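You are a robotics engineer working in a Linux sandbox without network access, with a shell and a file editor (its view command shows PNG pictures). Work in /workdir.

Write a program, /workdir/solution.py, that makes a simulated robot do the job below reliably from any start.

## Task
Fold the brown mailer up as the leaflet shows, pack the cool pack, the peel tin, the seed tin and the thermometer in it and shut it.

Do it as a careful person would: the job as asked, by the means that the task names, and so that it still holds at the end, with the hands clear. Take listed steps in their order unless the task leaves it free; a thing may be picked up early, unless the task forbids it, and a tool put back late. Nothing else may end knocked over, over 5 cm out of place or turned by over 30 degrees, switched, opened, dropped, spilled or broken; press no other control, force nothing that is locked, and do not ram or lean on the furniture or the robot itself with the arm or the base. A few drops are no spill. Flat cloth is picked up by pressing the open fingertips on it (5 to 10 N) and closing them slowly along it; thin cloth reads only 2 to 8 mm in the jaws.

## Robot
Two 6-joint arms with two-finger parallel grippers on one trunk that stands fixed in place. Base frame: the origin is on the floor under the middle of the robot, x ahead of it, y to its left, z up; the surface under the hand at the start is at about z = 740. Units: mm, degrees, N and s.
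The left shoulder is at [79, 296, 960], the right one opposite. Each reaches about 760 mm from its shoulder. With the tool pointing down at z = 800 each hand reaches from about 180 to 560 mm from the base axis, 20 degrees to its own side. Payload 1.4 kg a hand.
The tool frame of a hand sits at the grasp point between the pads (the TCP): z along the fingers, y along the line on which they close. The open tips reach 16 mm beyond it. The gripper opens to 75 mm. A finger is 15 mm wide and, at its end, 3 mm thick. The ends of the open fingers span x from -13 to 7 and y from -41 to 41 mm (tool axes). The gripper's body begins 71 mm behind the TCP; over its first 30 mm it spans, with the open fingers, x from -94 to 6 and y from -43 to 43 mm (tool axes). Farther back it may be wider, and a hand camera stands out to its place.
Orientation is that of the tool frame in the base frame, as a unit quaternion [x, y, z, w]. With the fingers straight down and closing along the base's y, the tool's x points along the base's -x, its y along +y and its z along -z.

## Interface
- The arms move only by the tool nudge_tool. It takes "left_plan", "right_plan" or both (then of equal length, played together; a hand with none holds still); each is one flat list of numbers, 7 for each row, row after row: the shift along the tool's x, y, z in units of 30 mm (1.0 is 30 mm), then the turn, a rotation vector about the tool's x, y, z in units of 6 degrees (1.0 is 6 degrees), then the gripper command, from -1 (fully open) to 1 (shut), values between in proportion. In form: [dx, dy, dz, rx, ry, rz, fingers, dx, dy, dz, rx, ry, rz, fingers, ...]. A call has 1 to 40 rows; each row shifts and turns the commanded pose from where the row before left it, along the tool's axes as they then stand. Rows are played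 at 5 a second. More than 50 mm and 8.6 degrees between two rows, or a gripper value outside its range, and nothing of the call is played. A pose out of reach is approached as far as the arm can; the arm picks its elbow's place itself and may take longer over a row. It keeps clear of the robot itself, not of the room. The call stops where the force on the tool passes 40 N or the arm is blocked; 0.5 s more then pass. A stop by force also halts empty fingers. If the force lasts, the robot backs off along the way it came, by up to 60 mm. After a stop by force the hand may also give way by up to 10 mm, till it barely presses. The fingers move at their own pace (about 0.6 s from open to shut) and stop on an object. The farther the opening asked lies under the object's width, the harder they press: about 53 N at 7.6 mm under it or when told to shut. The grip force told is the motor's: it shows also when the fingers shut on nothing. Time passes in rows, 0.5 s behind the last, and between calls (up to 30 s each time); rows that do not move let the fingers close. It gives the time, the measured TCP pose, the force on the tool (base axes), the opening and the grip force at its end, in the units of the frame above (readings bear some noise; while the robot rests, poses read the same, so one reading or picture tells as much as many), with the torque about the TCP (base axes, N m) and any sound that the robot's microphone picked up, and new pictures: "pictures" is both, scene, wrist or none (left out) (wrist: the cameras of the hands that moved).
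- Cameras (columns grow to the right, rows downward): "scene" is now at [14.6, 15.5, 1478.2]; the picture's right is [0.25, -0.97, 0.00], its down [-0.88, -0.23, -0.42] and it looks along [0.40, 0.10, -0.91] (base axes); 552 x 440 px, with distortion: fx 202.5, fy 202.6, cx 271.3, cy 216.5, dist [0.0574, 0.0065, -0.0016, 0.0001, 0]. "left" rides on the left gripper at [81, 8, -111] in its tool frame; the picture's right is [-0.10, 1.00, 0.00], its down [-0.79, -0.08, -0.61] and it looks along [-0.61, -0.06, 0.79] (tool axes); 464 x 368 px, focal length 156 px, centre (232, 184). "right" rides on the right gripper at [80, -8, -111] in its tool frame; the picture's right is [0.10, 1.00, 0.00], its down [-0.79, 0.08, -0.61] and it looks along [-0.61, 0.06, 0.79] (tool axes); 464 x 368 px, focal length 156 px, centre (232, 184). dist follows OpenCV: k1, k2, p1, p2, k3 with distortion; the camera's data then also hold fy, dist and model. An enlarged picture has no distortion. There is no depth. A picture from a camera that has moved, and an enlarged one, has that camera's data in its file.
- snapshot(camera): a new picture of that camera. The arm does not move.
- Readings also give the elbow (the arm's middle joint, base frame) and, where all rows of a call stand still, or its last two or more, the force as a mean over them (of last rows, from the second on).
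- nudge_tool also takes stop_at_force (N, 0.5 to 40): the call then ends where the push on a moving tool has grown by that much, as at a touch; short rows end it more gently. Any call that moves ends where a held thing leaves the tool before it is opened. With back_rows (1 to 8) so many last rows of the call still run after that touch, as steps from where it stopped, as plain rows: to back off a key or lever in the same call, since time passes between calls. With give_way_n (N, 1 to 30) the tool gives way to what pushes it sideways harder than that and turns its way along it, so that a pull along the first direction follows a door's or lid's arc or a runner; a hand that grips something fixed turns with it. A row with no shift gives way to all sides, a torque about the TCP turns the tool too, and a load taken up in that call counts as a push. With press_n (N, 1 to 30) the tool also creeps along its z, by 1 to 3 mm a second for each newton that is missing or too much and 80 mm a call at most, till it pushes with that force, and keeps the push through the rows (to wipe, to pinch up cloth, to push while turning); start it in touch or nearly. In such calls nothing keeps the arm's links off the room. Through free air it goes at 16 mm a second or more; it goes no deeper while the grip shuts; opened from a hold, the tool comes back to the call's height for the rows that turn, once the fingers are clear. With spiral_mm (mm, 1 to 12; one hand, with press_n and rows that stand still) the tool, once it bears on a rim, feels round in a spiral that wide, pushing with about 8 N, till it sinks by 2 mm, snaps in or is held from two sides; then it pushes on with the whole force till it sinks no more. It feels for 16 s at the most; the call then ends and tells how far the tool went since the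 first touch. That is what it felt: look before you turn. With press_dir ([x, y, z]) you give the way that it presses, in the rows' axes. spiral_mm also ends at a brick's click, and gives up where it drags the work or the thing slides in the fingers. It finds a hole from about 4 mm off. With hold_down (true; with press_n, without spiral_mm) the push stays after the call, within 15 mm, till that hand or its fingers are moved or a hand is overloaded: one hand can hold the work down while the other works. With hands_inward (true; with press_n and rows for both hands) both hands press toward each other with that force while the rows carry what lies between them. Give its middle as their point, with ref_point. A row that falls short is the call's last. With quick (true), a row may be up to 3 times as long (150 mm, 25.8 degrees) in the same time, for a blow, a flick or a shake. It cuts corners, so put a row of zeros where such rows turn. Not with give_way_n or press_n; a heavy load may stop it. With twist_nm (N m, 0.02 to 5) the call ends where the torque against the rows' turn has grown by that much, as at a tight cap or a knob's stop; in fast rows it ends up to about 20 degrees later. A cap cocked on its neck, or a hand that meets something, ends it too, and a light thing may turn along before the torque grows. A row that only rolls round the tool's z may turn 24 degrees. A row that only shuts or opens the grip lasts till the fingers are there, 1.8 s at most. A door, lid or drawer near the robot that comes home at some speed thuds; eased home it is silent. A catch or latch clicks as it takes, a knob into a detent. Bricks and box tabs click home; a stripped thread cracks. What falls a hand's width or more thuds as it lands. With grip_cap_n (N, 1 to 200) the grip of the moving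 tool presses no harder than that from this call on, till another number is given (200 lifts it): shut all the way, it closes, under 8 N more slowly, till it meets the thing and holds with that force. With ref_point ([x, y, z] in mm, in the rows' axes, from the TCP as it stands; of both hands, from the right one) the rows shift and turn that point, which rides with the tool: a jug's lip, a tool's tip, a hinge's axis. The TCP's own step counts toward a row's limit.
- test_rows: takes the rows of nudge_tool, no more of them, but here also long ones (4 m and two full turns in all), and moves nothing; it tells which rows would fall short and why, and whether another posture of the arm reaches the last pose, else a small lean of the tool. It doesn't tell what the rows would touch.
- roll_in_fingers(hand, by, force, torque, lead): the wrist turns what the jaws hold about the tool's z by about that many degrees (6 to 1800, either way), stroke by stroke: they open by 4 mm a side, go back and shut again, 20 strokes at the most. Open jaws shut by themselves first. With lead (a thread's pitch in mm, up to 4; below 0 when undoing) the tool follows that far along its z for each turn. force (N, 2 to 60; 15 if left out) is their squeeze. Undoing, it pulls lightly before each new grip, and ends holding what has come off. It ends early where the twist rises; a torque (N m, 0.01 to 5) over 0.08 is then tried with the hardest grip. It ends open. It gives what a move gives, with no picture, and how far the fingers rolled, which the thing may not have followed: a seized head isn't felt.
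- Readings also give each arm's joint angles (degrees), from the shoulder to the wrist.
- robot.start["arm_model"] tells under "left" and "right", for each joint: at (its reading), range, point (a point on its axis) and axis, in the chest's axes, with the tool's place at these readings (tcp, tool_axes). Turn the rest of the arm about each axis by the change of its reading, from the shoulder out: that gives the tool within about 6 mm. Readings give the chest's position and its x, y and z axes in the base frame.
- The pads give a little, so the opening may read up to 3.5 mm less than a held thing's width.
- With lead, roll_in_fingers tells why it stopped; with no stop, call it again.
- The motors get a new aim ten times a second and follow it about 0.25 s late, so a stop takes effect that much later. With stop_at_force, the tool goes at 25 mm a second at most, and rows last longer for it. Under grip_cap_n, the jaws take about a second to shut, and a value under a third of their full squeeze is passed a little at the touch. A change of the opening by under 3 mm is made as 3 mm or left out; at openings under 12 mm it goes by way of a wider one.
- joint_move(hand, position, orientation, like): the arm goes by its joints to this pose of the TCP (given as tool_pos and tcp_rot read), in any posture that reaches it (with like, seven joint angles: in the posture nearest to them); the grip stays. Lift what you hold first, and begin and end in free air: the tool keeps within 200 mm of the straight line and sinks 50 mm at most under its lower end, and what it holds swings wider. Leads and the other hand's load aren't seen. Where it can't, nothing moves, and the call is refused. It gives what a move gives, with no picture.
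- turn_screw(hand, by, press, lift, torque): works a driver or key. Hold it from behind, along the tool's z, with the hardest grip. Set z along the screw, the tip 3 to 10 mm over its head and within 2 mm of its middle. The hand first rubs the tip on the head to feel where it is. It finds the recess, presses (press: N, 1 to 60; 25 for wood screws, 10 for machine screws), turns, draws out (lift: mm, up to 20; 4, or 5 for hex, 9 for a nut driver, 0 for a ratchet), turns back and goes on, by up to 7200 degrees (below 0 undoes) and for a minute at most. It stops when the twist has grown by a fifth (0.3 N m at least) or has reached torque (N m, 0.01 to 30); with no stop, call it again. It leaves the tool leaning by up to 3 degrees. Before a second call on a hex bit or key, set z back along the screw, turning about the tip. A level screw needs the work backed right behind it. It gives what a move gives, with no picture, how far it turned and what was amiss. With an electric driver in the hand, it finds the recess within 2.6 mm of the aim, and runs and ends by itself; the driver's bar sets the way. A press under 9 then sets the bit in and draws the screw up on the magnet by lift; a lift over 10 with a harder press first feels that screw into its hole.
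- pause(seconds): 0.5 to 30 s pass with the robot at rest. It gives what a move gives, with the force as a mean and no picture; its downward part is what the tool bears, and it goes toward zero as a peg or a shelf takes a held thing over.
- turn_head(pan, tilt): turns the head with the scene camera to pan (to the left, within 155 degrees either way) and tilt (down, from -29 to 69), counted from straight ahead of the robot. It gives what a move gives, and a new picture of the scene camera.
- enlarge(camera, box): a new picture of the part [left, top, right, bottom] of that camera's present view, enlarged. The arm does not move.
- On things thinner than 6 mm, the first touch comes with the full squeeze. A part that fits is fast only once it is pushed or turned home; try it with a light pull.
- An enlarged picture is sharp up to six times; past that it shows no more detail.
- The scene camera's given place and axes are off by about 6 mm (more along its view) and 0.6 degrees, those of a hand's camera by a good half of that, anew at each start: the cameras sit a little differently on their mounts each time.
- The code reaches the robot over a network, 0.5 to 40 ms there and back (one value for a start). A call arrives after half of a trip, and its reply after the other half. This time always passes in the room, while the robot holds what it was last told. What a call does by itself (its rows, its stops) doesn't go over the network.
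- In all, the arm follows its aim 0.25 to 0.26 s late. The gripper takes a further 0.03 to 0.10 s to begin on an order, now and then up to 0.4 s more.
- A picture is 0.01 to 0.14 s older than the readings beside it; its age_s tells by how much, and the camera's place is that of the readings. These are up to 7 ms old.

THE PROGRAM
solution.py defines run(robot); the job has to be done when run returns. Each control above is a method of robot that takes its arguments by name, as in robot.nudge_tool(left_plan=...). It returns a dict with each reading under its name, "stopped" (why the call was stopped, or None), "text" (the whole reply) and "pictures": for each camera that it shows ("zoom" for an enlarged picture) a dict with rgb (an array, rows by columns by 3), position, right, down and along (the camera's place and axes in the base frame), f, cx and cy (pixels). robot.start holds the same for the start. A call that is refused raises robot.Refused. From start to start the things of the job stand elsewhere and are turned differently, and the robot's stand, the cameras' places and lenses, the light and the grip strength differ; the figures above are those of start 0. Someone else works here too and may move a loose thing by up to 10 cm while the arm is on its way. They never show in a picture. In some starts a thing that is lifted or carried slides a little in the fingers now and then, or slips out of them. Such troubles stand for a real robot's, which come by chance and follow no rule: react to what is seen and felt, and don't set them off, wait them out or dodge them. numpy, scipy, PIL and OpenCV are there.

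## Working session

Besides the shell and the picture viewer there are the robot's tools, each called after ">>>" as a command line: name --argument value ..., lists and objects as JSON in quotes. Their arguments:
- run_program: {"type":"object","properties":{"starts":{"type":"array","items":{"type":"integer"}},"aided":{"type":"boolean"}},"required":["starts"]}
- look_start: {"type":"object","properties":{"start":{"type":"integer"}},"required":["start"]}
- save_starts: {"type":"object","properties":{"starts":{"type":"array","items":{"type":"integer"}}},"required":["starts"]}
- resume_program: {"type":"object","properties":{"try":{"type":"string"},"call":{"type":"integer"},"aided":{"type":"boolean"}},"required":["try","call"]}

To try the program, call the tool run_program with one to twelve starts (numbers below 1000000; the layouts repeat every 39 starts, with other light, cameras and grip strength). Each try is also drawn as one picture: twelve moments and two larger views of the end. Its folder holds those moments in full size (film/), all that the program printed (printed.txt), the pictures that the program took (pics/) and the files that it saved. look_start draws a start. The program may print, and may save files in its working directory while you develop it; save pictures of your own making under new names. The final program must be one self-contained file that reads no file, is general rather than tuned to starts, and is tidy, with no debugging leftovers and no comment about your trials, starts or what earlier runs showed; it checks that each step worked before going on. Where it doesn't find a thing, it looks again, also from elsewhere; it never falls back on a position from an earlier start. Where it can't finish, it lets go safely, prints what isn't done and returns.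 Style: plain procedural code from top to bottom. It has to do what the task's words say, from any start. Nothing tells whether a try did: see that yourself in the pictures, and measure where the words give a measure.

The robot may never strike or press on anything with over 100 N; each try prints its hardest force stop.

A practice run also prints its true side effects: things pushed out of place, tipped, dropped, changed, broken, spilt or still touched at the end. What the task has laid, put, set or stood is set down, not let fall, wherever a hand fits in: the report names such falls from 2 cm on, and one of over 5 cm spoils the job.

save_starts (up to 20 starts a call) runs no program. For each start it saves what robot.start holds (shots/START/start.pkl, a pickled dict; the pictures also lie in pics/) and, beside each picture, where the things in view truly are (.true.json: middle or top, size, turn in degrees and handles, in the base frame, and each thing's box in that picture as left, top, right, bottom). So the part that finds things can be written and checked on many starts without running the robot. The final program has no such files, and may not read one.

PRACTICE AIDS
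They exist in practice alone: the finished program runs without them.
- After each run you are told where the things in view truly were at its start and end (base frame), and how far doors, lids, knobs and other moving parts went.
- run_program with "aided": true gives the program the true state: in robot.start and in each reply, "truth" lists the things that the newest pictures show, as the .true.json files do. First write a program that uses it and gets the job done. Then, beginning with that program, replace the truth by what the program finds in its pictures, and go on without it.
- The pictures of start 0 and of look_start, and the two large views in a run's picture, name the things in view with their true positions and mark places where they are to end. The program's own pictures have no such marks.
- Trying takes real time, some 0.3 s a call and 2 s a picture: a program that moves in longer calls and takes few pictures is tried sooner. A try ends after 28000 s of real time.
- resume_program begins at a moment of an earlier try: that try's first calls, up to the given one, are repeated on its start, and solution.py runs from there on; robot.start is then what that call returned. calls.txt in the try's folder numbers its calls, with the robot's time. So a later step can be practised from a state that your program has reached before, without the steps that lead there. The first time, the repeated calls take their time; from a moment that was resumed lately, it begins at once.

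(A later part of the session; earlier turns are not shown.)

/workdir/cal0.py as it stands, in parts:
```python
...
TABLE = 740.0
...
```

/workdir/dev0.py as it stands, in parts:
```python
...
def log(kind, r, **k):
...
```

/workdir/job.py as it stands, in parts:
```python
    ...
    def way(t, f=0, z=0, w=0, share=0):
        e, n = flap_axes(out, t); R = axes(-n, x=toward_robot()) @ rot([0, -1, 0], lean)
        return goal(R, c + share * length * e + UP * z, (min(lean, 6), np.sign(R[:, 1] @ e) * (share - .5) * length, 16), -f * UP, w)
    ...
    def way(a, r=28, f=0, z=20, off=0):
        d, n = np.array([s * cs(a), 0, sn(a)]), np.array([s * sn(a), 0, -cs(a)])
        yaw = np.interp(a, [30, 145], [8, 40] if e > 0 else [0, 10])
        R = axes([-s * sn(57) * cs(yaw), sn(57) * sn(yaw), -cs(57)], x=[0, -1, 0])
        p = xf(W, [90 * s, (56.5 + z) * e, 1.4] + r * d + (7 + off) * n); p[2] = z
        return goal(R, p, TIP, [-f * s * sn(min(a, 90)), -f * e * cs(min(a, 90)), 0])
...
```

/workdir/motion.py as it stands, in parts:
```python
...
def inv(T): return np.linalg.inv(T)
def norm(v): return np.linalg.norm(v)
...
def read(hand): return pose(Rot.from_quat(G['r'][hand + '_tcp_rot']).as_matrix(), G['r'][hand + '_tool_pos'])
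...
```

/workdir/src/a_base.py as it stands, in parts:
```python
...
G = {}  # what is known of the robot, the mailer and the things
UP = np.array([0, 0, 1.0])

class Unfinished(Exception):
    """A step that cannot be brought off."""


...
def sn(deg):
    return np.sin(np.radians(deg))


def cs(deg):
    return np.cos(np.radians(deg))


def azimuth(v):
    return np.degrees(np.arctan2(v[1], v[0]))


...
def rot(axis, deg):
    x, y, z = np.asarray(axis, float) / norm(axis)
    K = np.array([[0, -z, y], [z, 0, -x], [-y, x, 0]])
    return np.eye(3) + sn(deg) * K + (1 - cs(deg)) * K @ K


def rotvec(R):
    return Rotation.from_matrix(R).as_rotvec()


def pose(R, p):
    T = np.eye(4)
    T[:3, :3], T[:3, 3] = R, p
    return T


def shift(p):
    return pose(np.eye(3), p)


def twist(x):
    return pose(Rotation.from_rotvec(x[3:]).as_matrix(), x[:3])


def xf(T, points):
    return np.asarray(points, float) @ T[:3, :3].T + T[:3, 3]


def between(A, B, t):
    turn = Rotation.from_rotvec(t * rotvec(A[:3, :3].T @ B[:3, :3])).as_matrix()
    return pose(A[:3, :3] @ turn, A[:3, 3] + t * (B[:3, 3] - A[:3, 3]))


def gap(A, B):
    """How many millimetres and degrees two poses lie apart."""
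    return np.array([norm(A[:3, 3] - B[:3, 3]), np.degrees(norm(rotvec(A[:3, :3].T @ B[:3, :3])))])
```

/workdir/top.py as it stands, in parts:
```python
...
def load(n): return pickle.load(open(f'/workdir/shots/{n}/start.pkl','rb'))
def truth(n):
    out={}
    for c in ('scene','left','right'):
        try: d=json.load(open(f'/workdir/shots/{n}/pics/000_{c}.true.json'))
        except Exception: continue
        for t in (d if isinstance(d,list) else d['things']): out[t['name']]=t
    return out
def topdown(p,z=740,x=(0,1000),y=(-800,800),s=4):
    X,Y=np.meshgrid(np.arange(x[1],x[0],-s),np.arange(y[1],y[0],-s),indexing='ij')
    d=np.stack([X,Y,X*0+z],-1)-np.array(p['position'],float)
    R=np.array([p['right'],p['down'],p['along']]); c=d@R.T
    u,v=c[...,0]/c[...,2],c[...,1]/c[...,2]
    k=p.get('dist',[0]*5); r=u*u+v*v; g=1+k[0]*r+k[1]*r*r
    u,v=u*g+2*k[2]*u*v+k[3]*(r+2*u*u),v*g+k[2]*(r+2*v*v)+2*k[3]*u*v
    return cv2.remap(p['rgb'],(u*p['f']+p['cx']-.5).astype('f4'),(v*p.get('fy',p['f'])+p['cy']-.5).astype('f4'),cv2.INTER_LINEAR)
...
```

```bash
cd /workdir
python3 - <<'E'
s=open('src/a_base.py').read()
s=s.replace('''class Unfinished(Exception):
    """A step that cannot be brought off."""
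''','''class Stopped(Exception):
    """A move was cut short, or did not have its effect; the step is to be tried again."""


class Unfinished(Exception):
    """A step cannot be brought off."""
''')
open('src/a_base.py','w').write(s)
E
cat > src/c_arm.py <<'E'


# ---------------------------------------------------------------- the arms

SIDE = {'left': 1, 'right': -1}
OTHER = {'left': 'right', 'right': 'left'}
TIP = np.array([0, 0, 16.0])
LIMITS = np.array([[-148, 173], [-88, 118], [2, 175], [-88, 88], [2, 178], [-118, 118]])
STIFFNESS = np.array([200, 330, 250, 27, 30, 10]) * np.pi / 180  # N m per degree
PLAY = np.array([.12, .3, .12, .55, .6, .55])  # degrees by which friction makes a joint trail
SAG = np.array([0, .02, .13, .55, .7, 1.0])  # degrees per N m of weight that the readings do not show
MASSES = np.array([0, 1.4, 1.0, .45, .4, .7])
MOUNT = {'left': twist(np.array([80.45, 7.72, -111.41, -.496, -.5476, 1.6018])),
         'right': twist(np.array([80.48, -7.76, -110.64, -.5337, -.4833, 1.4155]))}
HAND_CORNERS = np.array([(x, y, z) for y in (-30, 30) for x, z in
                         ((6, 16), (-92, -56), (-94, -101), (97, -96), (97, -130), (-80, -200), (-8, -200))])


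def forward(hand, q):
    """The tool's pose, and a point and the direction of each joint's axis."""
    s = SIDE[hand]
    points = np.array([[60, 300 * s, 919], [80, 300 * s, 960], [80, 300 * s, 1224],
                       [20, 300 * s, 1469], [-19.5, 300 * s, 1543], [20, 300 * s, 1543]])
    joints = np.array([[0, 0, -s], [0, 1, 0], [0, 1, 0], [0, 1, 0], [-s, 0, 0], [0, 1, 0]])
    T, P, A = np.eye(4), [], []
    for point, joint, angle in zip(points, joints, q):
        P.append(xf(T, point))
        A.append(T[:3, :3] @ joint)
        R = rot(joint, angle)
        T = T @ pose(R, point - R @ point)
    return T @ pose([[1, 0, 0], [0, 0, -s], [0, s, 0]], [64, 133.7 * s, 1543]), np.array(P), np.array(A)


def inverse(hand, T):
    """The joint angles, elbow up, and how far they are from their limits: below 0 is out of reach."""
    s, x, z = SIDE[hand], T[:3, 0], T[:3, 2]
    wrist = T[:3, 3] - 166.3 * z - 44 * x - [60, 300 * s, 960]
    q1 = azimuth(wrist)
    out, across = np.array([cs(q1), sn(q1), 0]), np.array([-sn(q1), cs(q1), 0])
    pitch = azimuth([z[2], z @ out]) % 360
    r, h = wrist @ out - 20 - 74 * sn(pitch), wrist[2] - 74 * cs(pitch)
    upper, fore = 264, np.hypot(245, 60)
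    bend = np.degrees(np.arccos(np.clip((r * r + h * h - upper ** 2 - fore ** 2) / (2 * upper * fore), -1, 1)))
    q2 = azimuth([h, r]) - azimuth([upper + fore * cs(bend), fore * sn(bend)])
    q3 = bend + azimuth([245, 60])
    q5 = np.degrees(np.arccos(np.clip(-s * (z @ across), -1, 1)))
    axis5 = out * cs(pitch) - UP * sn(pitch)
    q = np.array([-s * q1, q2, q3, pitch - q2 - q3, q5, azimuth([axis5 @ x, -s * (np.cross(axis5, x) @ z)])])
    return q, min((q - LIMITS[:, 0]).min(), (LIMITS[:, 1] - q).min(), (upper + fore - np.hypot(r, h)) / 2)


def room(hand, T):
    """How far a pose is from the arm's limits and from the robot's own stand; below 0 it cannot be taken."""
    P = xf(T, HAND_CORNERS)
    return min(inverse(hand, T)[1], np.maximum(P[:, 0] - 162, P[:, 2] - 885).min() / 2)


def weight_torques(hand, q):
    T, P, A = forward(hand, q)
    centres = np.array([P[0], (P[1] + P[2]) / 2, (P[2] + P[3]) / 2, P[4], P[5], xf(T, [-35, 0, -100])])
    return np.array([np.cross(9.8e-3 * MASSES[j:] @ (centres[j:] - P[j]), -UP) @ A[j] for j in range(6)])


def joint_errors(errors, torques):
    """An arm's errors are six joint offsets, six of its camera's mount and six additions to the sag."""
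    return errors[:6] + (SAG + errors[12:]) * torques


def mount(hand, errors):
    return MOUNT[hand] @ twist(np.r_[errors[6:9], np.radians(errors[9:12])])


def reading(hand):
    return pose(Rotation.from_quat(G['reply'][hand + '_tcp_rot']).as_matrix(), G['reply'][hand + '_tool_pos'])


def where(hand):
    """The hand's true pose."""
    q = inverse(hand, reading(hand))[0]
    return forward(hand, q + joint_errors(G[hand]['errors'], weight_torques(hand, q)))[0]


def width(hand):
    return G['reply'][hand + '_grip_width']


# ---------------------------------------------------------------- moving
# A goal holds a hand's pose T, the point of the tool that does the work, the force F there and the opening w.

def call(name, **arguments):
    reply = getattr(G['robot'], name)(**arguments)
    if 'left_tool_pos' in reply:
        G['reply'] = reply
    G['heard'] += reply.get('heard') or ''
    dbg(log(name, reply, args=arguments))
    return reply


def axes(z, x):
    """Tool axes with the fingers along z and the camera's side as near to x as can be."""
    z = np.array(z, float) / norm(z)
    x = x - z * (z @ x)
    return np.array([x / norm(x), np.cross(z, x) / norm(x), z]).T


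def aim(lean, toward):
    """Fingers leant from straight down toward an azimuth, the camera trailing."""
    return rot(UP, toward) @ rot([0, -1, 0], lean) @ np.diag([-1, 1, -1])


def lowest(R):
    """The lowest point of the shut fingertips."""
    corners = np.array([(x, y, 16) for x in (-6, 6.5) for y in (-3, 3)])
    return corners[corners @ R[2] < (corners @ R[2]).min() + 1].mean(0)


def goal(R, p, point=TIP, F=(0, 0, 0), w=0):
    point = np.array(point, float)
    return dict(T=pose(R, p - R @ point), point=point, F=np.array(F, float), w=w)


def moved(g, T):
    return dict(g, T=T @ g['T'], F=T[:3, :3] @ g['F'])


def at_mailer(*arguments, **named):
    """A goal given in the mailer's frame."""
    return moved(goal(*arguments, **named), G['B'])


def stay(hand, **changes):
    return dict(G[hand]['goal'], **changes)


def drawn_back(g, mm, up=0):
    return dict(moved(g, shift(up * UP - mm * g['T'][:3, 2])), F=np.zeros(3))


def take_stock(hand):
    """After a stop the robot aims the hand at where it is."""
    G[hand].update(goal=stay(hand, T=where(hand), F=np.zeros(3)), sent=reading(hand), adrift=True,
                   q=inverse(hand, reading(hand))[0])


def in_reach(hand, g):
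    """The goal, tilted about its working point by the least that brings it within the arm's range."""
    p = xf(g['T'], g['point'])
    for tilt in range(0, 41, 2):
        turns = [rot([cs(a), sn(a), 0], tilt) for a in range(0, 360 if tilt else 1, 45)]
        T = max((pose(R, p - R @ p) @ g['T'] for R in turns), key=lambda T: room(hand, T))
        if room(hand, T) > 2:
            dbg(tilt and say('TILTED', hand, tilt))
            return dict(g, T=T)
    raise Stopped('out of reach')


def blend(hand, a, b, t, by_joints):
    g = {k: a[k] + t * (b[k] - a[k]) for k in ('point', 'F', 'w')}
    if by_joints and t < 1:
        qa, qb = inverse(hand, a['T'])[0], inverse(hand, b['T'])[0]
        return in_reach(hand, dict(g, T=forward(hand, qa + t * (qb - qa))[0]))
    return dict(g, T=between(a['T'] @ shift(a['point']), b['T'] @ shift(b['point']), t) @ shift(-g['point']))


def command(hand, g):
    """The pose to ask for so that the goal comes true, in spite of the joints' errors, softness and friction."""
    arm = G[hand]
    q = inverse(hand, g['T'])[0]
    _, P, A = forward(hand, q)
    torques = (np.cross((xf(g['T'], g['point']) - P) / 1e3, g['F']) * A).sum(1)
    q = q - joint_errors(arm['errors'], weight_torques(hand, q))
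    arm.update(trailing=np.clip(arm['trailing'] + (q - arm['q']) / .4, -1, 1), q=q)
    return forward(hand, q + torques / STIFFNESS + PLAY * arm['trailing'])[0]


def rows_to(goals, mm, deg, by_joints):
    """The rows that take each hand from its last goal to the one given."""
    rows = {hand: [] for hand in goals}
    steps = max(max(*gap(stay(h)['T'], g['T']) / (mm, deg), norm(g['F'] - stay(h)['F']) / 8, 1) for h, g in goals.items())
    for t in np.linspace(0, 1, int(np.ceil(steps)) + 1)[1:]:
        now = {h: blend(h, stay(h), g, t, by_joints) for h, g in goals.items()}
        asked = {h: command(h, g) for h, g in now.items()}
        parts = int(max(max(gap(G[h]['sent'], T) / (48, 8.4)) for h, T in asked.items())) + 1
        for h, T in asked.items():
            poses = [between(G[h]['sent'], T, k / parts) for k in range(parts + 1)]
            for D in (inv(A) @ B for A, B in zip(poses, poses[1:])):
                rows[h].append([*D[:3, 3] / 30, *np.degrees(rotvec(D[:3, :3])) / 6, np.clip(1 - now[h]['w'] / 37.5, -1, 1)])
            G[h]['sent'] = T
    for h, g in goals.items():
        G[h]['goal'] = g
    return rows


def drive(ways, mm=30, deg=7, settle=0, by_joints=False, carrying=False, **options):
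    """Takes the hands through their goals together, so many mm and degrees a row; raises Stopped at a stop."""
    ways = {h: [in_reach(h, g) for g in (way if isinstance(way, list) else [way])] for h, way in ways.items()}
    pressing = {h: stay(h) for h in SIDE if h not in ways and norm(stay(h)['F'])}
    rows, ends = {h: [] for h in ways}, []
    for i in range(max(map(len, ways.values()))):
        for h, more in rows_to({h: way[min(i, len(way) - 1)] for h, way in ways.items()}, mm, deg, by_joints).items():
            rows[h] += more
        ends.append(len(rows[h]))
    rows = {h: r + [[0] * 6 + r[-1][6:]] * settle for h, r in rows.items()}
    for first in range(0, ends[-1] + settle, 40):
        reply = call('nudge_tool', **{h + '_plan': np.ravel(r[first:first + 40]).tolist() for h, r in rows.items()}, **options)
        why = reply['stopped'] or ''
        short = [h for h in ways if h + ' hand out of reach' in reply['text']]
        for h in SIDE if why else short:
            take_stock(h)
        row = re.search(r'row (\d+)', why)
        if 'left the tool' in why and not carrying:  # card that leaves the fingers is no reason to stop
            done = np.searchsorted(ends, first + int(row[1])) if row else len(ends)
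            rest = {h: way[min(done, len(way) - 1):] for h, way in ways.items()}
            return drive({**rest, **pressing}, mm, deg, settle, by_joints, **options)
        if why or short:
            raise Stopped(why or 'out of reach')


def travel(ways, **options):
    drive(ways, 42, 7.5, by_joints=True, **options)


def bear(hand, newtons):
    """Corrects the hand's height until it presses down that hard; returns by how much."""
    total = 0
    for _ in range(2):
        excess = G['reply'][hand + '_contact_force'][2] - newtons
        if abs(excess) > 3.5:
            rise = np.clip(excess / 2.2, -5, 5)
            drive({hand: moved(stay(hand), shift(rise * UP))})
            total += rise
    return total


def above(hand, g, height):
    """The goal with the fingertips lifted to that height over the table."""
    return dict(moved(g, shift((TABLE + height - xf(g['T'], TIP)[2]) * UP)), F=np.zeros(3))


def home(hand, w=75, out=310):
    return goal(aim(20, (out - 390) * .44 * SIDE[hand]), [295, out * SIDE[hand], 890], w=w)


def go_home(*hands, out=310):
    """Takes the hands out of the head camera's view of the work."""
    travel({h: home(h, stay(h)['w'], out) for h in hands or SIDE})
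    for h in hands or SIDE:
        if G[h]['adrift']:
            T = G[h]['sent']
            call('joint_move', hand=h, position=T[:3, 3].tolist(), like=G['reply'][h + '_joint angles'],
                 orientation=Rotation.from_matrix(T[:3, :3]).as_quat().tolist())
            G[h]['adrift'] = False
E
python3 - <<'E'
from top import *
import sys
# colour statistics of the things relative to the table in the start pictures
out={k:[] for k in('cool pack','peel tin','seed tin','thermometer','brown mailer')}
for n in range(39):
    p=load(n)['pictures']['scene']; t=truth(n); im=topdown(p,756,s=2).astype('f4')
    r,g,b=np.log(im+4).transpose(2,0,1); T=np.dstack([(r+g+b)/3,r-b,g-(r+b)/2])
    reg=T[200:350,150:650].reshape(-1,3); reg=reg[(reg[:,0]>np.percentile(reg[:,0],45))&(reg[:,0]<np.percentile(reg[:,0],80))]; s=np.percentile(reg[:,1],25); grey=np.median(reg[abs(reg[:,1]-s)<.08],0)
    if n%5==0: print(n,grey.round(2))
    for k in out:
        if k in t:
            x,y=t[k]['centre'][:2]; i,j=int((1000-x)/2),int((800-y)/2); v=T[i-7:i+8,j-7:j+8].reshape(-1,3)-grey
            if np.median(v[:,0])>-.55 or k in('cool pack','thermometer'): out[k].append(np.r_[np.median(v,0),np.percentile(v[:,0],85)])
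for k,v in out.items(): print(k,len(v),np.percentile(v,[10,50,90],axis=0).round(2).tolist())
E
```

```text
0 [4.53 0.21 0.07]
5 [4.81 0.29 0.03]
10 [4.5  0.29 0.04]
15 [4.48 0.26 0.05]
20 [4.51 0.29 0.04]
25 [4.53 0.24 0.08]
30 [4.66 0.26 0.07]
35 [4.78 0.26 0.02]
cool pack 39 [[-0.29, -0.95, 0.04, -0.03], [0.07, -0.92, 0.08, 0.21], [0.15, -0.71, 0.09, 0.34]]
peel tin 32 [[0.1, -0.01, -0.01, 0.37], [0.3, 0.01, -0.0, 0.51], [0.41, 0.03, -0.0, 0.6]]
seed tin 33 [[-0.28, 0.13, 0.02, 0.29], [0.05, 0.2, 0.04, 0.37], [0.21, 0.4, 0.09, 0.46]]
thermometer 39 [[-1.06, 0.08, -0.02, -0.53], [-0.29, 0.74, 0.01, -0.04], [-0.11, 1.15, 0.05, 0.04]]
brown mailer 39 [[-0.13, 0.44, 0.04, -0.11], [-0.04, 0.45, 0.04, -0.02], [0.06, 0.46, 0.05, 0.08]]
```

```bash
cd /workdir; ls; ls src; wc -l src/*.py job.py trk.py vis0.py cal0.py motion.py kin.py dev0.py dry.py
```

```text
__pycache__
act.py
cal0.py
dev0.py
dev1.py
dry.py
ds.py
e1.py
e10.py
e2.py
e3.py
e4.py
e5.py
e6.py
e7.py
e8.py
e9.py
geo.py
job.py
kin.py
lib.py
mk.sh
mont.py
motion.py
old
ov.py
pics
runs
shots
solution.py
src
start0
t1.py
t10.py
t11.py
t12.py
t13.py
t2.py
t3.py
t4.py
t5.py
t6.py
t7.py
t8.py
t9.py
tmp
top.py
trk.py
tt.py
vis0.py
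a_base.py
b_mailer.py
c_arm.py
   76 src/a_base.py
   93 src/b_mailer.py
  252 src/c_arm.py
  232 job.py
   74 trk.py
   60 vis0.py
   65 cal0.py
  150 motion.py
   48 kin.py
   65 dev0.py
   45 dry.py
 1160 total
```

```bash
cd /workdir; cat src/a_base.py src/b_mailer.py src/c_arm.py
```

```text
"""Folds the brown mailer up, packs the four things in it and shuts it."""
import re

import cv2
import numpy as np
from numpy.linalg import inv, norm
from scipy.ndimage import map_coordinates
from scipy.optimize import least_squares
from scipy.spatial.transform import Rotation

G = {}  # what is known of the robot, the mailer and the things
UP = np.array([0, 0, 1.0])


class Stopped(Exception):
    """A move was cut short, or did not have its effect; the step is to be tried again."""


class Unfinished(Exception):
    """A step cannot be brought off."""


# ---------------------------------------------------------------- geometry

def sn(deg):
    return np.sin(np.radians(deg))


def cs(deg):
    return np.cos(np.radians(deg))


def azimuth(v):
    return np.degrees(np.arctan2(v[1], v[0]))


def wrapped(deg, period=360):
    return (deg + period / 2) % period - period / 2


def rot(axis, deg):
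    x, y, z = np.asarray(axis, float) / norm(axis)
    K = np.array([[0, -z, y], [z, 0, -x], [-y, x, 0]])
    return np.eye(3) + sn(deg) * K + (1 - cs(deg)) * K @ K


def rotvec(R):
    return Rotation.from_matrix(R).as_rotvec()


def pose(R, p):
    T = np.eye(4)
    T[:3, :3], T[:3, 3] = R, p
    return T


def shift(p):
    return pose(np.eye(3), p)


def twist(x):
    return pose(Rotation.from_rotvec(x[3:]).as_matrix(), x[:3])


def xf(T, points):
    return np.asarray(points, float) @ T[:3, :3].T + T[:3, 3]


def between(A, B, t):
    turn = Rotation.from_rotvec(t * rotvec(A[:3, :3].T @ B[:3, :3])).as_matrix()
    return pose(A[:3, :3] @ turn, A[:3, 3] + t * (B[:3, 3] - A[:3, 3]))


def gap(A, B):
    """How many millimetres and degrees two poses lie apart."""
    return np.array([norm(A[:3, 3] - B[:3, 3]), np.degrees(norm(rotvec(A[:3, :3].T @ B[:3, :3])))])


# ---------------------------------------------------------------- the mailer
# Its frame: origin on the table under the middle of its floor, u to the right, v toward the lid.

TABLE = 740.0
CARD = 2.8


def mirrored(points, su=-1, sv=1):
    return [(su * u, sv * v) for u, v in points]


def rect(u0, u1, v0, v1):
    return [(u0, v0), (u1, v0), (u1, v1), (u0, v1)]


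def both_halves(points):
    return points + mirrored(points)[::-1]


NOTCH = [(2, -104), (7.4, -107), (10.5, -114.5)]
EAR = [(90, 60), (138, 60), (141.7, 63.3), (141.7, 96.3), (117, 110.5), (90, 112.3)]
WING = [(82.2, 117.5), (93, 120), (104, 126.5), (117, 141), (131, 163.5), (131, 200.5), (82.2, 217.5)]
TUCK = [(77.2, 224), (77.2, 254.5), (75.5, 263), (70.8, 270), (63.6, 274.8), (55.2, 276.5)]
INNER = [(158.1, -54.2), (213.5, -51), (213.5, 51), (158.1, 54.2)]

# panel: the panel that it hangs on, a point of their crease, the way out from the crease, the outline when flat
PANELS = {'floor': (None, None, None, rect(-93.2, 93.2, -56.5, 56.5)),
          'front': ('floor', (0, -56.5), (0, -1), both_halves(NOTCH + [(90, -114.5), (90, -56.5)])),
          'back': ('floor', (0, 56.5), (0, 1), rect(-90, 90, 56.5, 114.4)),
          'lid': ('back', (0, 114.4), (0, 1), rect(-82.2, 82.2, 114.4, 224)),
          'tuck': ('lid', (0, 224), (0, 1), both_halves(TUCK))}
END = {1: ' right', -1: ' left'}
for s, end in END.items():
    PANELS['front ear' + end] = ('front', (90 * s, 0), (s, 0), mirrored(EAR, s, -1))
    PANELS['back ear' + end] = ('back', (90 * s, 0), (s, 0), mirrored(EAR, s))
    PANELS['outer' + end] = ('floor', (93.2 * s, 0), (s, 0), rect(93.2 * s, 151.3 * s, -57.7, 57.7))
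    PANELS['top' + end] = ('outer' + end, (151.3 * s, 0), (s, 0), rect(151.3 * s, 158.1 * s, -54.5, 54.5))
    PANELS['inner' + end] = ('top' + end, (158.1 * s, 0), (s, 0), mirrored(INNER, s))
    PANELS['wing' + end] = ('lid', (82.2 * s, 0), (s, 0), mirrored(WING, s))


def flat(x, y, yaw):
    return pose(rot(UP, yaw), [x, y, TABLE])


def place_of(B):
    return np.array([B[0, 3], B[1, 3], np.degrees(np.arctan2(B[1, 0], B[0, 0]))])


def frames(folds):
    """For each panel, where its points of the flat blank go when the creases are folded by these angles."""
    F = {'floor': np.eye(4)}
    for name, (parent, c, out, _) in PANELS.items():
        if parent:
            R, c = rot([out[1], -out[0], 0], folds.get(name, 0)), np.array([*c, CARD / 2])
            F[name] = F[parent] @ pose(R, c - R @ c)
    return F


def panel_map():
    """The flat blank in half millimetres, each panel filled with its number, from 1 on."""
    image = np.zeros((1200, 1200), np.uint8)
    for i, panel in enumerate(PANELS.values()):
        cv2.fillPoly(image, [np.round(np.array(panel[3]) * 2 + 600).astype(np.int32)], i + 1)
    return image


PANEL_MAP = panel_map()


def panel_at(uv):
    k = np.clip(uv * 2 + 600.5, 0, 1199).astype(int)
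    return PANEL_MAP[k[..., 1], k[..., 0]]


def edge_points():
    """Points along the panels' edges: place, way out, panel, and how far it is to the next piece of card."""
    rows = []
    for i, panel in enumerate(PANELS.values()):
        corners = np.array(panel[3], float)
        for a, b in zip(corners, np.roll(corners, -1, 0)):
            n = max(1, round(norm(b - a) / 4))
            out = np.array([b[1] - a[1], a[0] - b[0]]) / norm(b - a)
            out *= -1 if panel_at((a + b) / 2 + 1.5 * out) == i + 1 else 1
            for p in a + np.outer((np.arange(n) + .5) / n, b - a):
                rows.append([*p, *out, i, next((d for d in range(1, 9) if panel_at(p + d * out)), 9)])
    rows = np.array(rows)
    return rows[:, :2], rows[:, 2:4], rows[:, 4].astype(int), rows[:, 5]


EDGE, EDGE_OUT, EDGE_PANEL, EDGE_GAP = edge_points()


# ---------------------------------------------------------------- the arms

SIDE = {'left': 1, 'right': -1}
OTHER = {'left': 'right', 'right': 'left'}
TIP = np.array([0, 0, 16.0])
LIMITS = np.array([[-148, 173], [-88, 118], [2, 175], [-88, 88], [2, 178], [-118, 118]])
STIFFNESS = np.array([200, 330, 250, 27, 30, 10]) * np.pi / 180  # N m per degree
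PLAY = np.array([.12, .3, .12, .55, .6, .55])  # degrees by which friction makes a joint trail
SAG = np.array([0, .02, .13, .55, .7, 1.0])  # degrees per N m of weight that the readings do not show
MASSES = np.array([0, 1.4, 1.0, .45, .4, .7])
MOUNT = {'left': twist(np.array([80.45, 7.72, -111.41, -.496, -.5476, 1.6018])),
         'right': twist(np.array([80.48, -7.76, -110.64, -.5337, -.4833, 1.4155]))}
HAND_CORNERS = np.array([(x, y, z) for y in (-30, 30) for x, z in
                         ((6, 16), (-92, -56), (-94, -101), (97, -96), (97, -130), (-80, -200), (-8, -200))])


def forward(hand, q):
    """The tool's pose, and a point and the direction of each joint's axis."""
    s = SIDE[hand]
    points = np.array([[60, 300 * s, 919], [80, 300 * s, 960], [80, 300 * s, 1224],
                       [20, 300 * s, 1469], [-19.5, 300 * s, 1543], [20, 300 * s, 1543]])
    joints = np.array([[0, 0, -s], [0, 1, 0], [0, 1, 0], [0, 1, 0], [-s, 0, 0], [0, 1, 0]])
    T, P, A = np.eye(4), [], []
    for point, joint, angle in zip(points, joints, q):
        P.append(xf(T, point))
        A.append(T[:3, :3] @ joint)
        R = rot(joint, angle)
        T = T @ pose(R, point - R @ point)
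    return T @ pose([[1, 0, 0], [0, 0, -s], [0, s, 0]], [64, 133.7 * s, 1543]), np.array(P), np.array(A)


def inverse(hand, T):
    """The joint angles, elbow up, and how far they are from their limits: below 0 is out of reach."""
    s, x, z = SIDE[hand], T[:3, 0], T[:3, 2]
    wrist = T[:3, 3] - 166.3 * z - 44 * x - [60, 300 * s, 960]
    q1 = azimuth(wrist)
    out, across = np.array([cs(q1), sn(q1), 0]), np.array([-sn(q1), cs(q1), 0])
    pitch = azimuth([z[2], z @ out]) % 360
    r, h = wrist @ out - 20 - 74 * sn(pitch), wrist[2] - 74 * cs(pitch)
    upper, fore = 264, np.hypot(245, 60)
    bend = np.degrees(np.arccos(np.clip((r * r + h * h - upper ** 2 - fore ** 2) / (2 * upper * fore), -1, 1)))
    q2 = azimuth([h, r]) - azimuth([upper + fore * cs(bend), fore * sn(bend)])
    q3 = bend + azimuth([245, 60])
    q5 = np.degrees(np.arccos(np.clip(-s * (z @ across), -1, 1)))
    axis5 = out * cs(pitch) - UP * sn(pitch)
    q = np.array([-s * q1, q2, q3, pitch - q2 - q3, q5, azimuth([axis5 @ x, -s * (np.cross(axis5, x) @ z)])])
    return q, min((q - LIMITS[:, 0]).min(), (LIMITS[:, 1] - q).min(), (upper + fore - np.hypot(r, h)) / 2)


def room(hand, T):
    """How far a pose is from the arm's limits and from the robot's own stand; below 0 it cannot be taken."""
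    P = xf(T, HAND_CORNERS)
    return min(inverse(hand, T)[1], np.maximum(P[:, 0] - 162, P[:, 2] - 885).min() / 2)


def weight_torques(hand, q):
    T, P, A = forward(hand, q)
    centres = np.array([P[0], (P[1] + P[2]) / 2, (P[2] + P[3]) / 2, P[4], P[5], xf(T, [-35, 0, -100])])
    return np.array([np.cross(9.8e-3 * MASSES[j:] @ (centres[j:] - P[j]), -UP) @ A[j] for j in range(6)])


def joint_errors(errors, torques):
    """An arm's errors are six joint offsets, six of its camera's mount and six additions to the sag."""
    return errors[:6] + (SAG + errors[12:]) * torques


def mount(hand, errors):
    return MOUNT[hand] @ twist(np.r_[errors[6:9], np.radians(errors[9:12])])


def reading(hand):
    return pose(Rotation.from_quat(G['reply'][hand + '_tcp_rot']).as_matrix(), G['reply'][hand + '_tool_pos'])


def where(hand):
    """The hand's true pose."""
    q = inverse(hand, reading(hand))[0]
    return forward(hand, q + joint_errors(G[hand]['errors'], weight_torques(hand, q)))[0]


def width(hand):
    return G['reply'][hand + '_grip_width']


# ---------------------------------------------------------------- moving
# A goal holds a hand's pose T, the point of the tool that does the work, the force F there and the opening w.

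def call(name, **arguments):
    reply = getattr(G['robot'], name)(**arguments)
    if 'left_tool_pos' in reply:
        G['reply'] = reply
    G['heard'] += reply.get('heard') or ''
    dbg(log(name, reply, args=arguments))
    return reply


def axes(z, x):
    """Tool axes with the fingers along z and the camera's side as near to x as can be."""
    z = np.array(z, float) / norm(z)
    x = x - z * (z @ x)
    return np.array([x / norm(x), np.cross(z, x) / norm(x), z]).T


def aim(lean, toward):
    """Fingers leant from straight down toward an azimuth, the camera trailing."""
    return rot(UP, toward) @ rot([0, -1, 0], lean) @ np.diag([-1, 1, -1])


def lowest(R):
    """The lowest point of the shut fingertips."""
    corners = np.array([(x, y, 16) for x in (-6, 6.5) for y in (-3, 3)])
    return corners[corners @ R[2] < (corners @ R[2]).min() + 1].mean(0)


def goal(R, p, point=TIP, F=(0, 0, 0), w=0):
    point = np.array(point, float)
    return dict(T=pose(R, p - R @ point), point=point, F=np.array(F, float), w=w)


def moved(g, T):
    return dict(g, T=T @ g['T'], F=T[:3, :3] @ g['F'])


def at_mailer(*arguments, **named):
    """A goal given in the mailer's frame."""
    return moved(goal(*arguments, **named), G['B'])


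def stay(hand, **changes):
    return dict(G[hand]['goal'], **changes)


def drawn_back(g, mm, up=0):
    return dict(moved(g, shift(up * UP - mm * g['T'][:3, 2])), F=np.zeros(3))


def take_stock(hand):
    """After a stop the robot aims the hand at where it is."""
    G[hand].update(goal=stay(hand, T=where(hand), F=np.zeros(3)), sent=reading(hand), adrift=True,
                   q=inverse(hand, reading(hand))[0])


def in_reach(hand, g):
    """The goal, tilted about its working point by the least that brings it within the arm's range."""
    p = xf(g['T'], g['point'])
    for tilt in range(0, 41, 2):
        turns = [rot([cs(a), sn(a), 0], tilt) for a in range(0, 360 if tilt else 1, 45)]
        T = max((pose(R, p - R @ p) @ g['T'] for R in turns), key=lambda T: room(hand, T))
        if room(hand, T) > 2:
            dbg(tilt and say('TILTED', hand, tilt))
            return dict(g, T=T)
    raise Stopped('out of reach')


def blend(hand, a, b, t, by_joints):
    g = {k: a[k] + t * (b[k] - a[k]) for k in ('point', 'F', 'w')}
    if by_joints and t < 1:
        qa, qb = inverse(hand, a['T'])[0], inverse(hand, b['T'])[0]
        return in_reach(hand, dict(g, T=forward(hand, qa + t * (qb - qa))[0]))
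    return dict(g, T=between(a['T'] @ shift(a['point']), b['T'] @ shift(b['point']), t) @ shift(-g['point']))


def command(hand, g):
    """The pose to ask for so that the goal comes true, in spite of the joints' errors, softness and friction."""
    arm = G[hand]
    q = inverse(hand, g['T'])[0]
    _, P, A = forward(hand, q)
    torques = (np.cross((xf(g['T'], g['point']) - P) / 1e3, g['F']) * A).sum(1)
    q = q - joint_errors(arm['errors'], weight_torques(hand, q))
    arm.update(trailing=np.clip(arm['trailing'] + (q - arm['q']) / .4, -1, 1), q=q)
    return forward(hand, q + torques / STIFFNESS + PLAY * arm['trailing'])[0]


def rows_to(goals, mm, deg, by_joints):
    """The rows that take each hand from its last goal to the one given."""
    rows = {hand: [] for hand in goals}
    steps = max(max(*gap(stay(h)['T'], g['T']) / (mm, deg), norm(g['F'] - stay(h)['F']) / 8, 1) for h, g in goals.items())
    for t in np.linspace(0, 1, int(np.ceil(steps)) + 1)[1:]:
        now = {h: blend(h, stay(h), g, t, by_joints) for h, g in goals.items()}
        asked = {h: command(h, g) for h, g in now.items()}
        parts = int(max(max(gap(G[h]['sent'], T) / (48, 8.4)) for h, T in asked.items())) + 1
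        for h, T in asked.items():
            poses = [between(G[h]['sent'], T, k / parts) for k in range(parts + 1)]
            for D in (inv(A) @ B for A, B in zip(poses, poses[1:])):
                rows[h].append([*D[:3, 3] / 30, *np.degrees(rotvec(D[:3, :3])) / 6, np.clip(1 - now[h]['w'] / 37.5, -1, 1)])
            G[h]['sent'] = T
    for h, g in goals.items():
        G[h]['goal'] = g
    return rows


def drive(ways, mm=30, deg=7, settle=0, by_joints=False, carrying=False, **options):
    """Takes the hands through their goals together, so many mm and degrees a row; raises Stopped at a stop."""
    ways = {h: [in_reach(h, g) for g in (way if isinstance(way, list) else [way])] for h, way in ways.items()}
    pressing = {h: stay(h) for h in SIDE if h not in ways and norm(stay(h)['F'])}
    rows, ends = {h: [] for h in ways}, []
    for i in range(max(map(len, ways.values()))):
        for h, more in rows_to({h: way[min(i, len(way) - 1)] for h, way in ways.items()}, mm, deg, by_joints).items():
            rows[h] += more
        ends.append(len(rows[h]))
    rows = {h: r + [[0] * 6 + r[-1][6:]] * settle for h, r in rows.items()}
    for first in range(0, ends[-1] + settle, 40):
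        reply = call('nudge_tool', **{h + '_plan': np.ravel(r[first:first + 40]).tolist() for h, r in rows.items()}, **options)
        why = reply['stopped'] or ''
        short = [h for h in ways if h + ' hand out of reach' in reply['text']]
        for h in SIDE if why else short:
            take_stock(h)
        row = re.search(r'row (\d+)', why)
        if 'left the tool' in why and not carrying:  # card that leaves the fingers is no reason to stop
            done = np.searchsorted(ends, first + int(row[1])) if row else len(ends)
            rest = {h: way[min(done, len(way) - 1):] for h, way in ways.items()}
            return drive({**rest, **pressing}, mm, deg, settle, by_joints, **options)
        if why or short:
            raise Stopped(why or 'out of reach')


def travel(ways, **options):
    drive(ways, 42, 7.5, by_joints=True, **options)


def bear(hand, newtons):
    """Corrects the hand's height until it presses down that hard; returns by how much."""
    total = 0
    for _ in range(2):
        excess = G['reply'][hand + '_contact_force'][2] - newtons
        if abs(excess) > 3.5:
            rise = np.clip(excess / 2.2, -5, 5)
            drive({hand: moved(stay(hand), shift(rise * UP))})
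            total += rise
    return total


def above(hand, g, height):
    """The goal with the fingertips lifted to that height over the table."""
    return dict(moved(g, shift((TABLE + height - xf(g['T'], TIP)[2]) * UP)), F=np.zeros(3))


def home(hand, w=75, out=310):
    return goal(aim(20, (out - 390) * .44 * SIDE[hand]), [295, out * SIDE[hand], 890], w=w)


def go_home(*hands, out=310):
    """Takes the hands out of the head camera's view of the work."""
    travel({h: home(h, stay(h)['w'], out) for h in hands or SIDE})
    for h in hands or SIDE:
        if G[h]['adrift']:
            T = G[h]['sent']
            call('joint_move', hand=h, position=T[:3, 3].tolist(), like=G['reply'][h + '_joint angles'],
                 orientation=Rotation.from_matrix(T[:3, :3]).as_quat().tolist())
            G[h]['adrift'] = False
```

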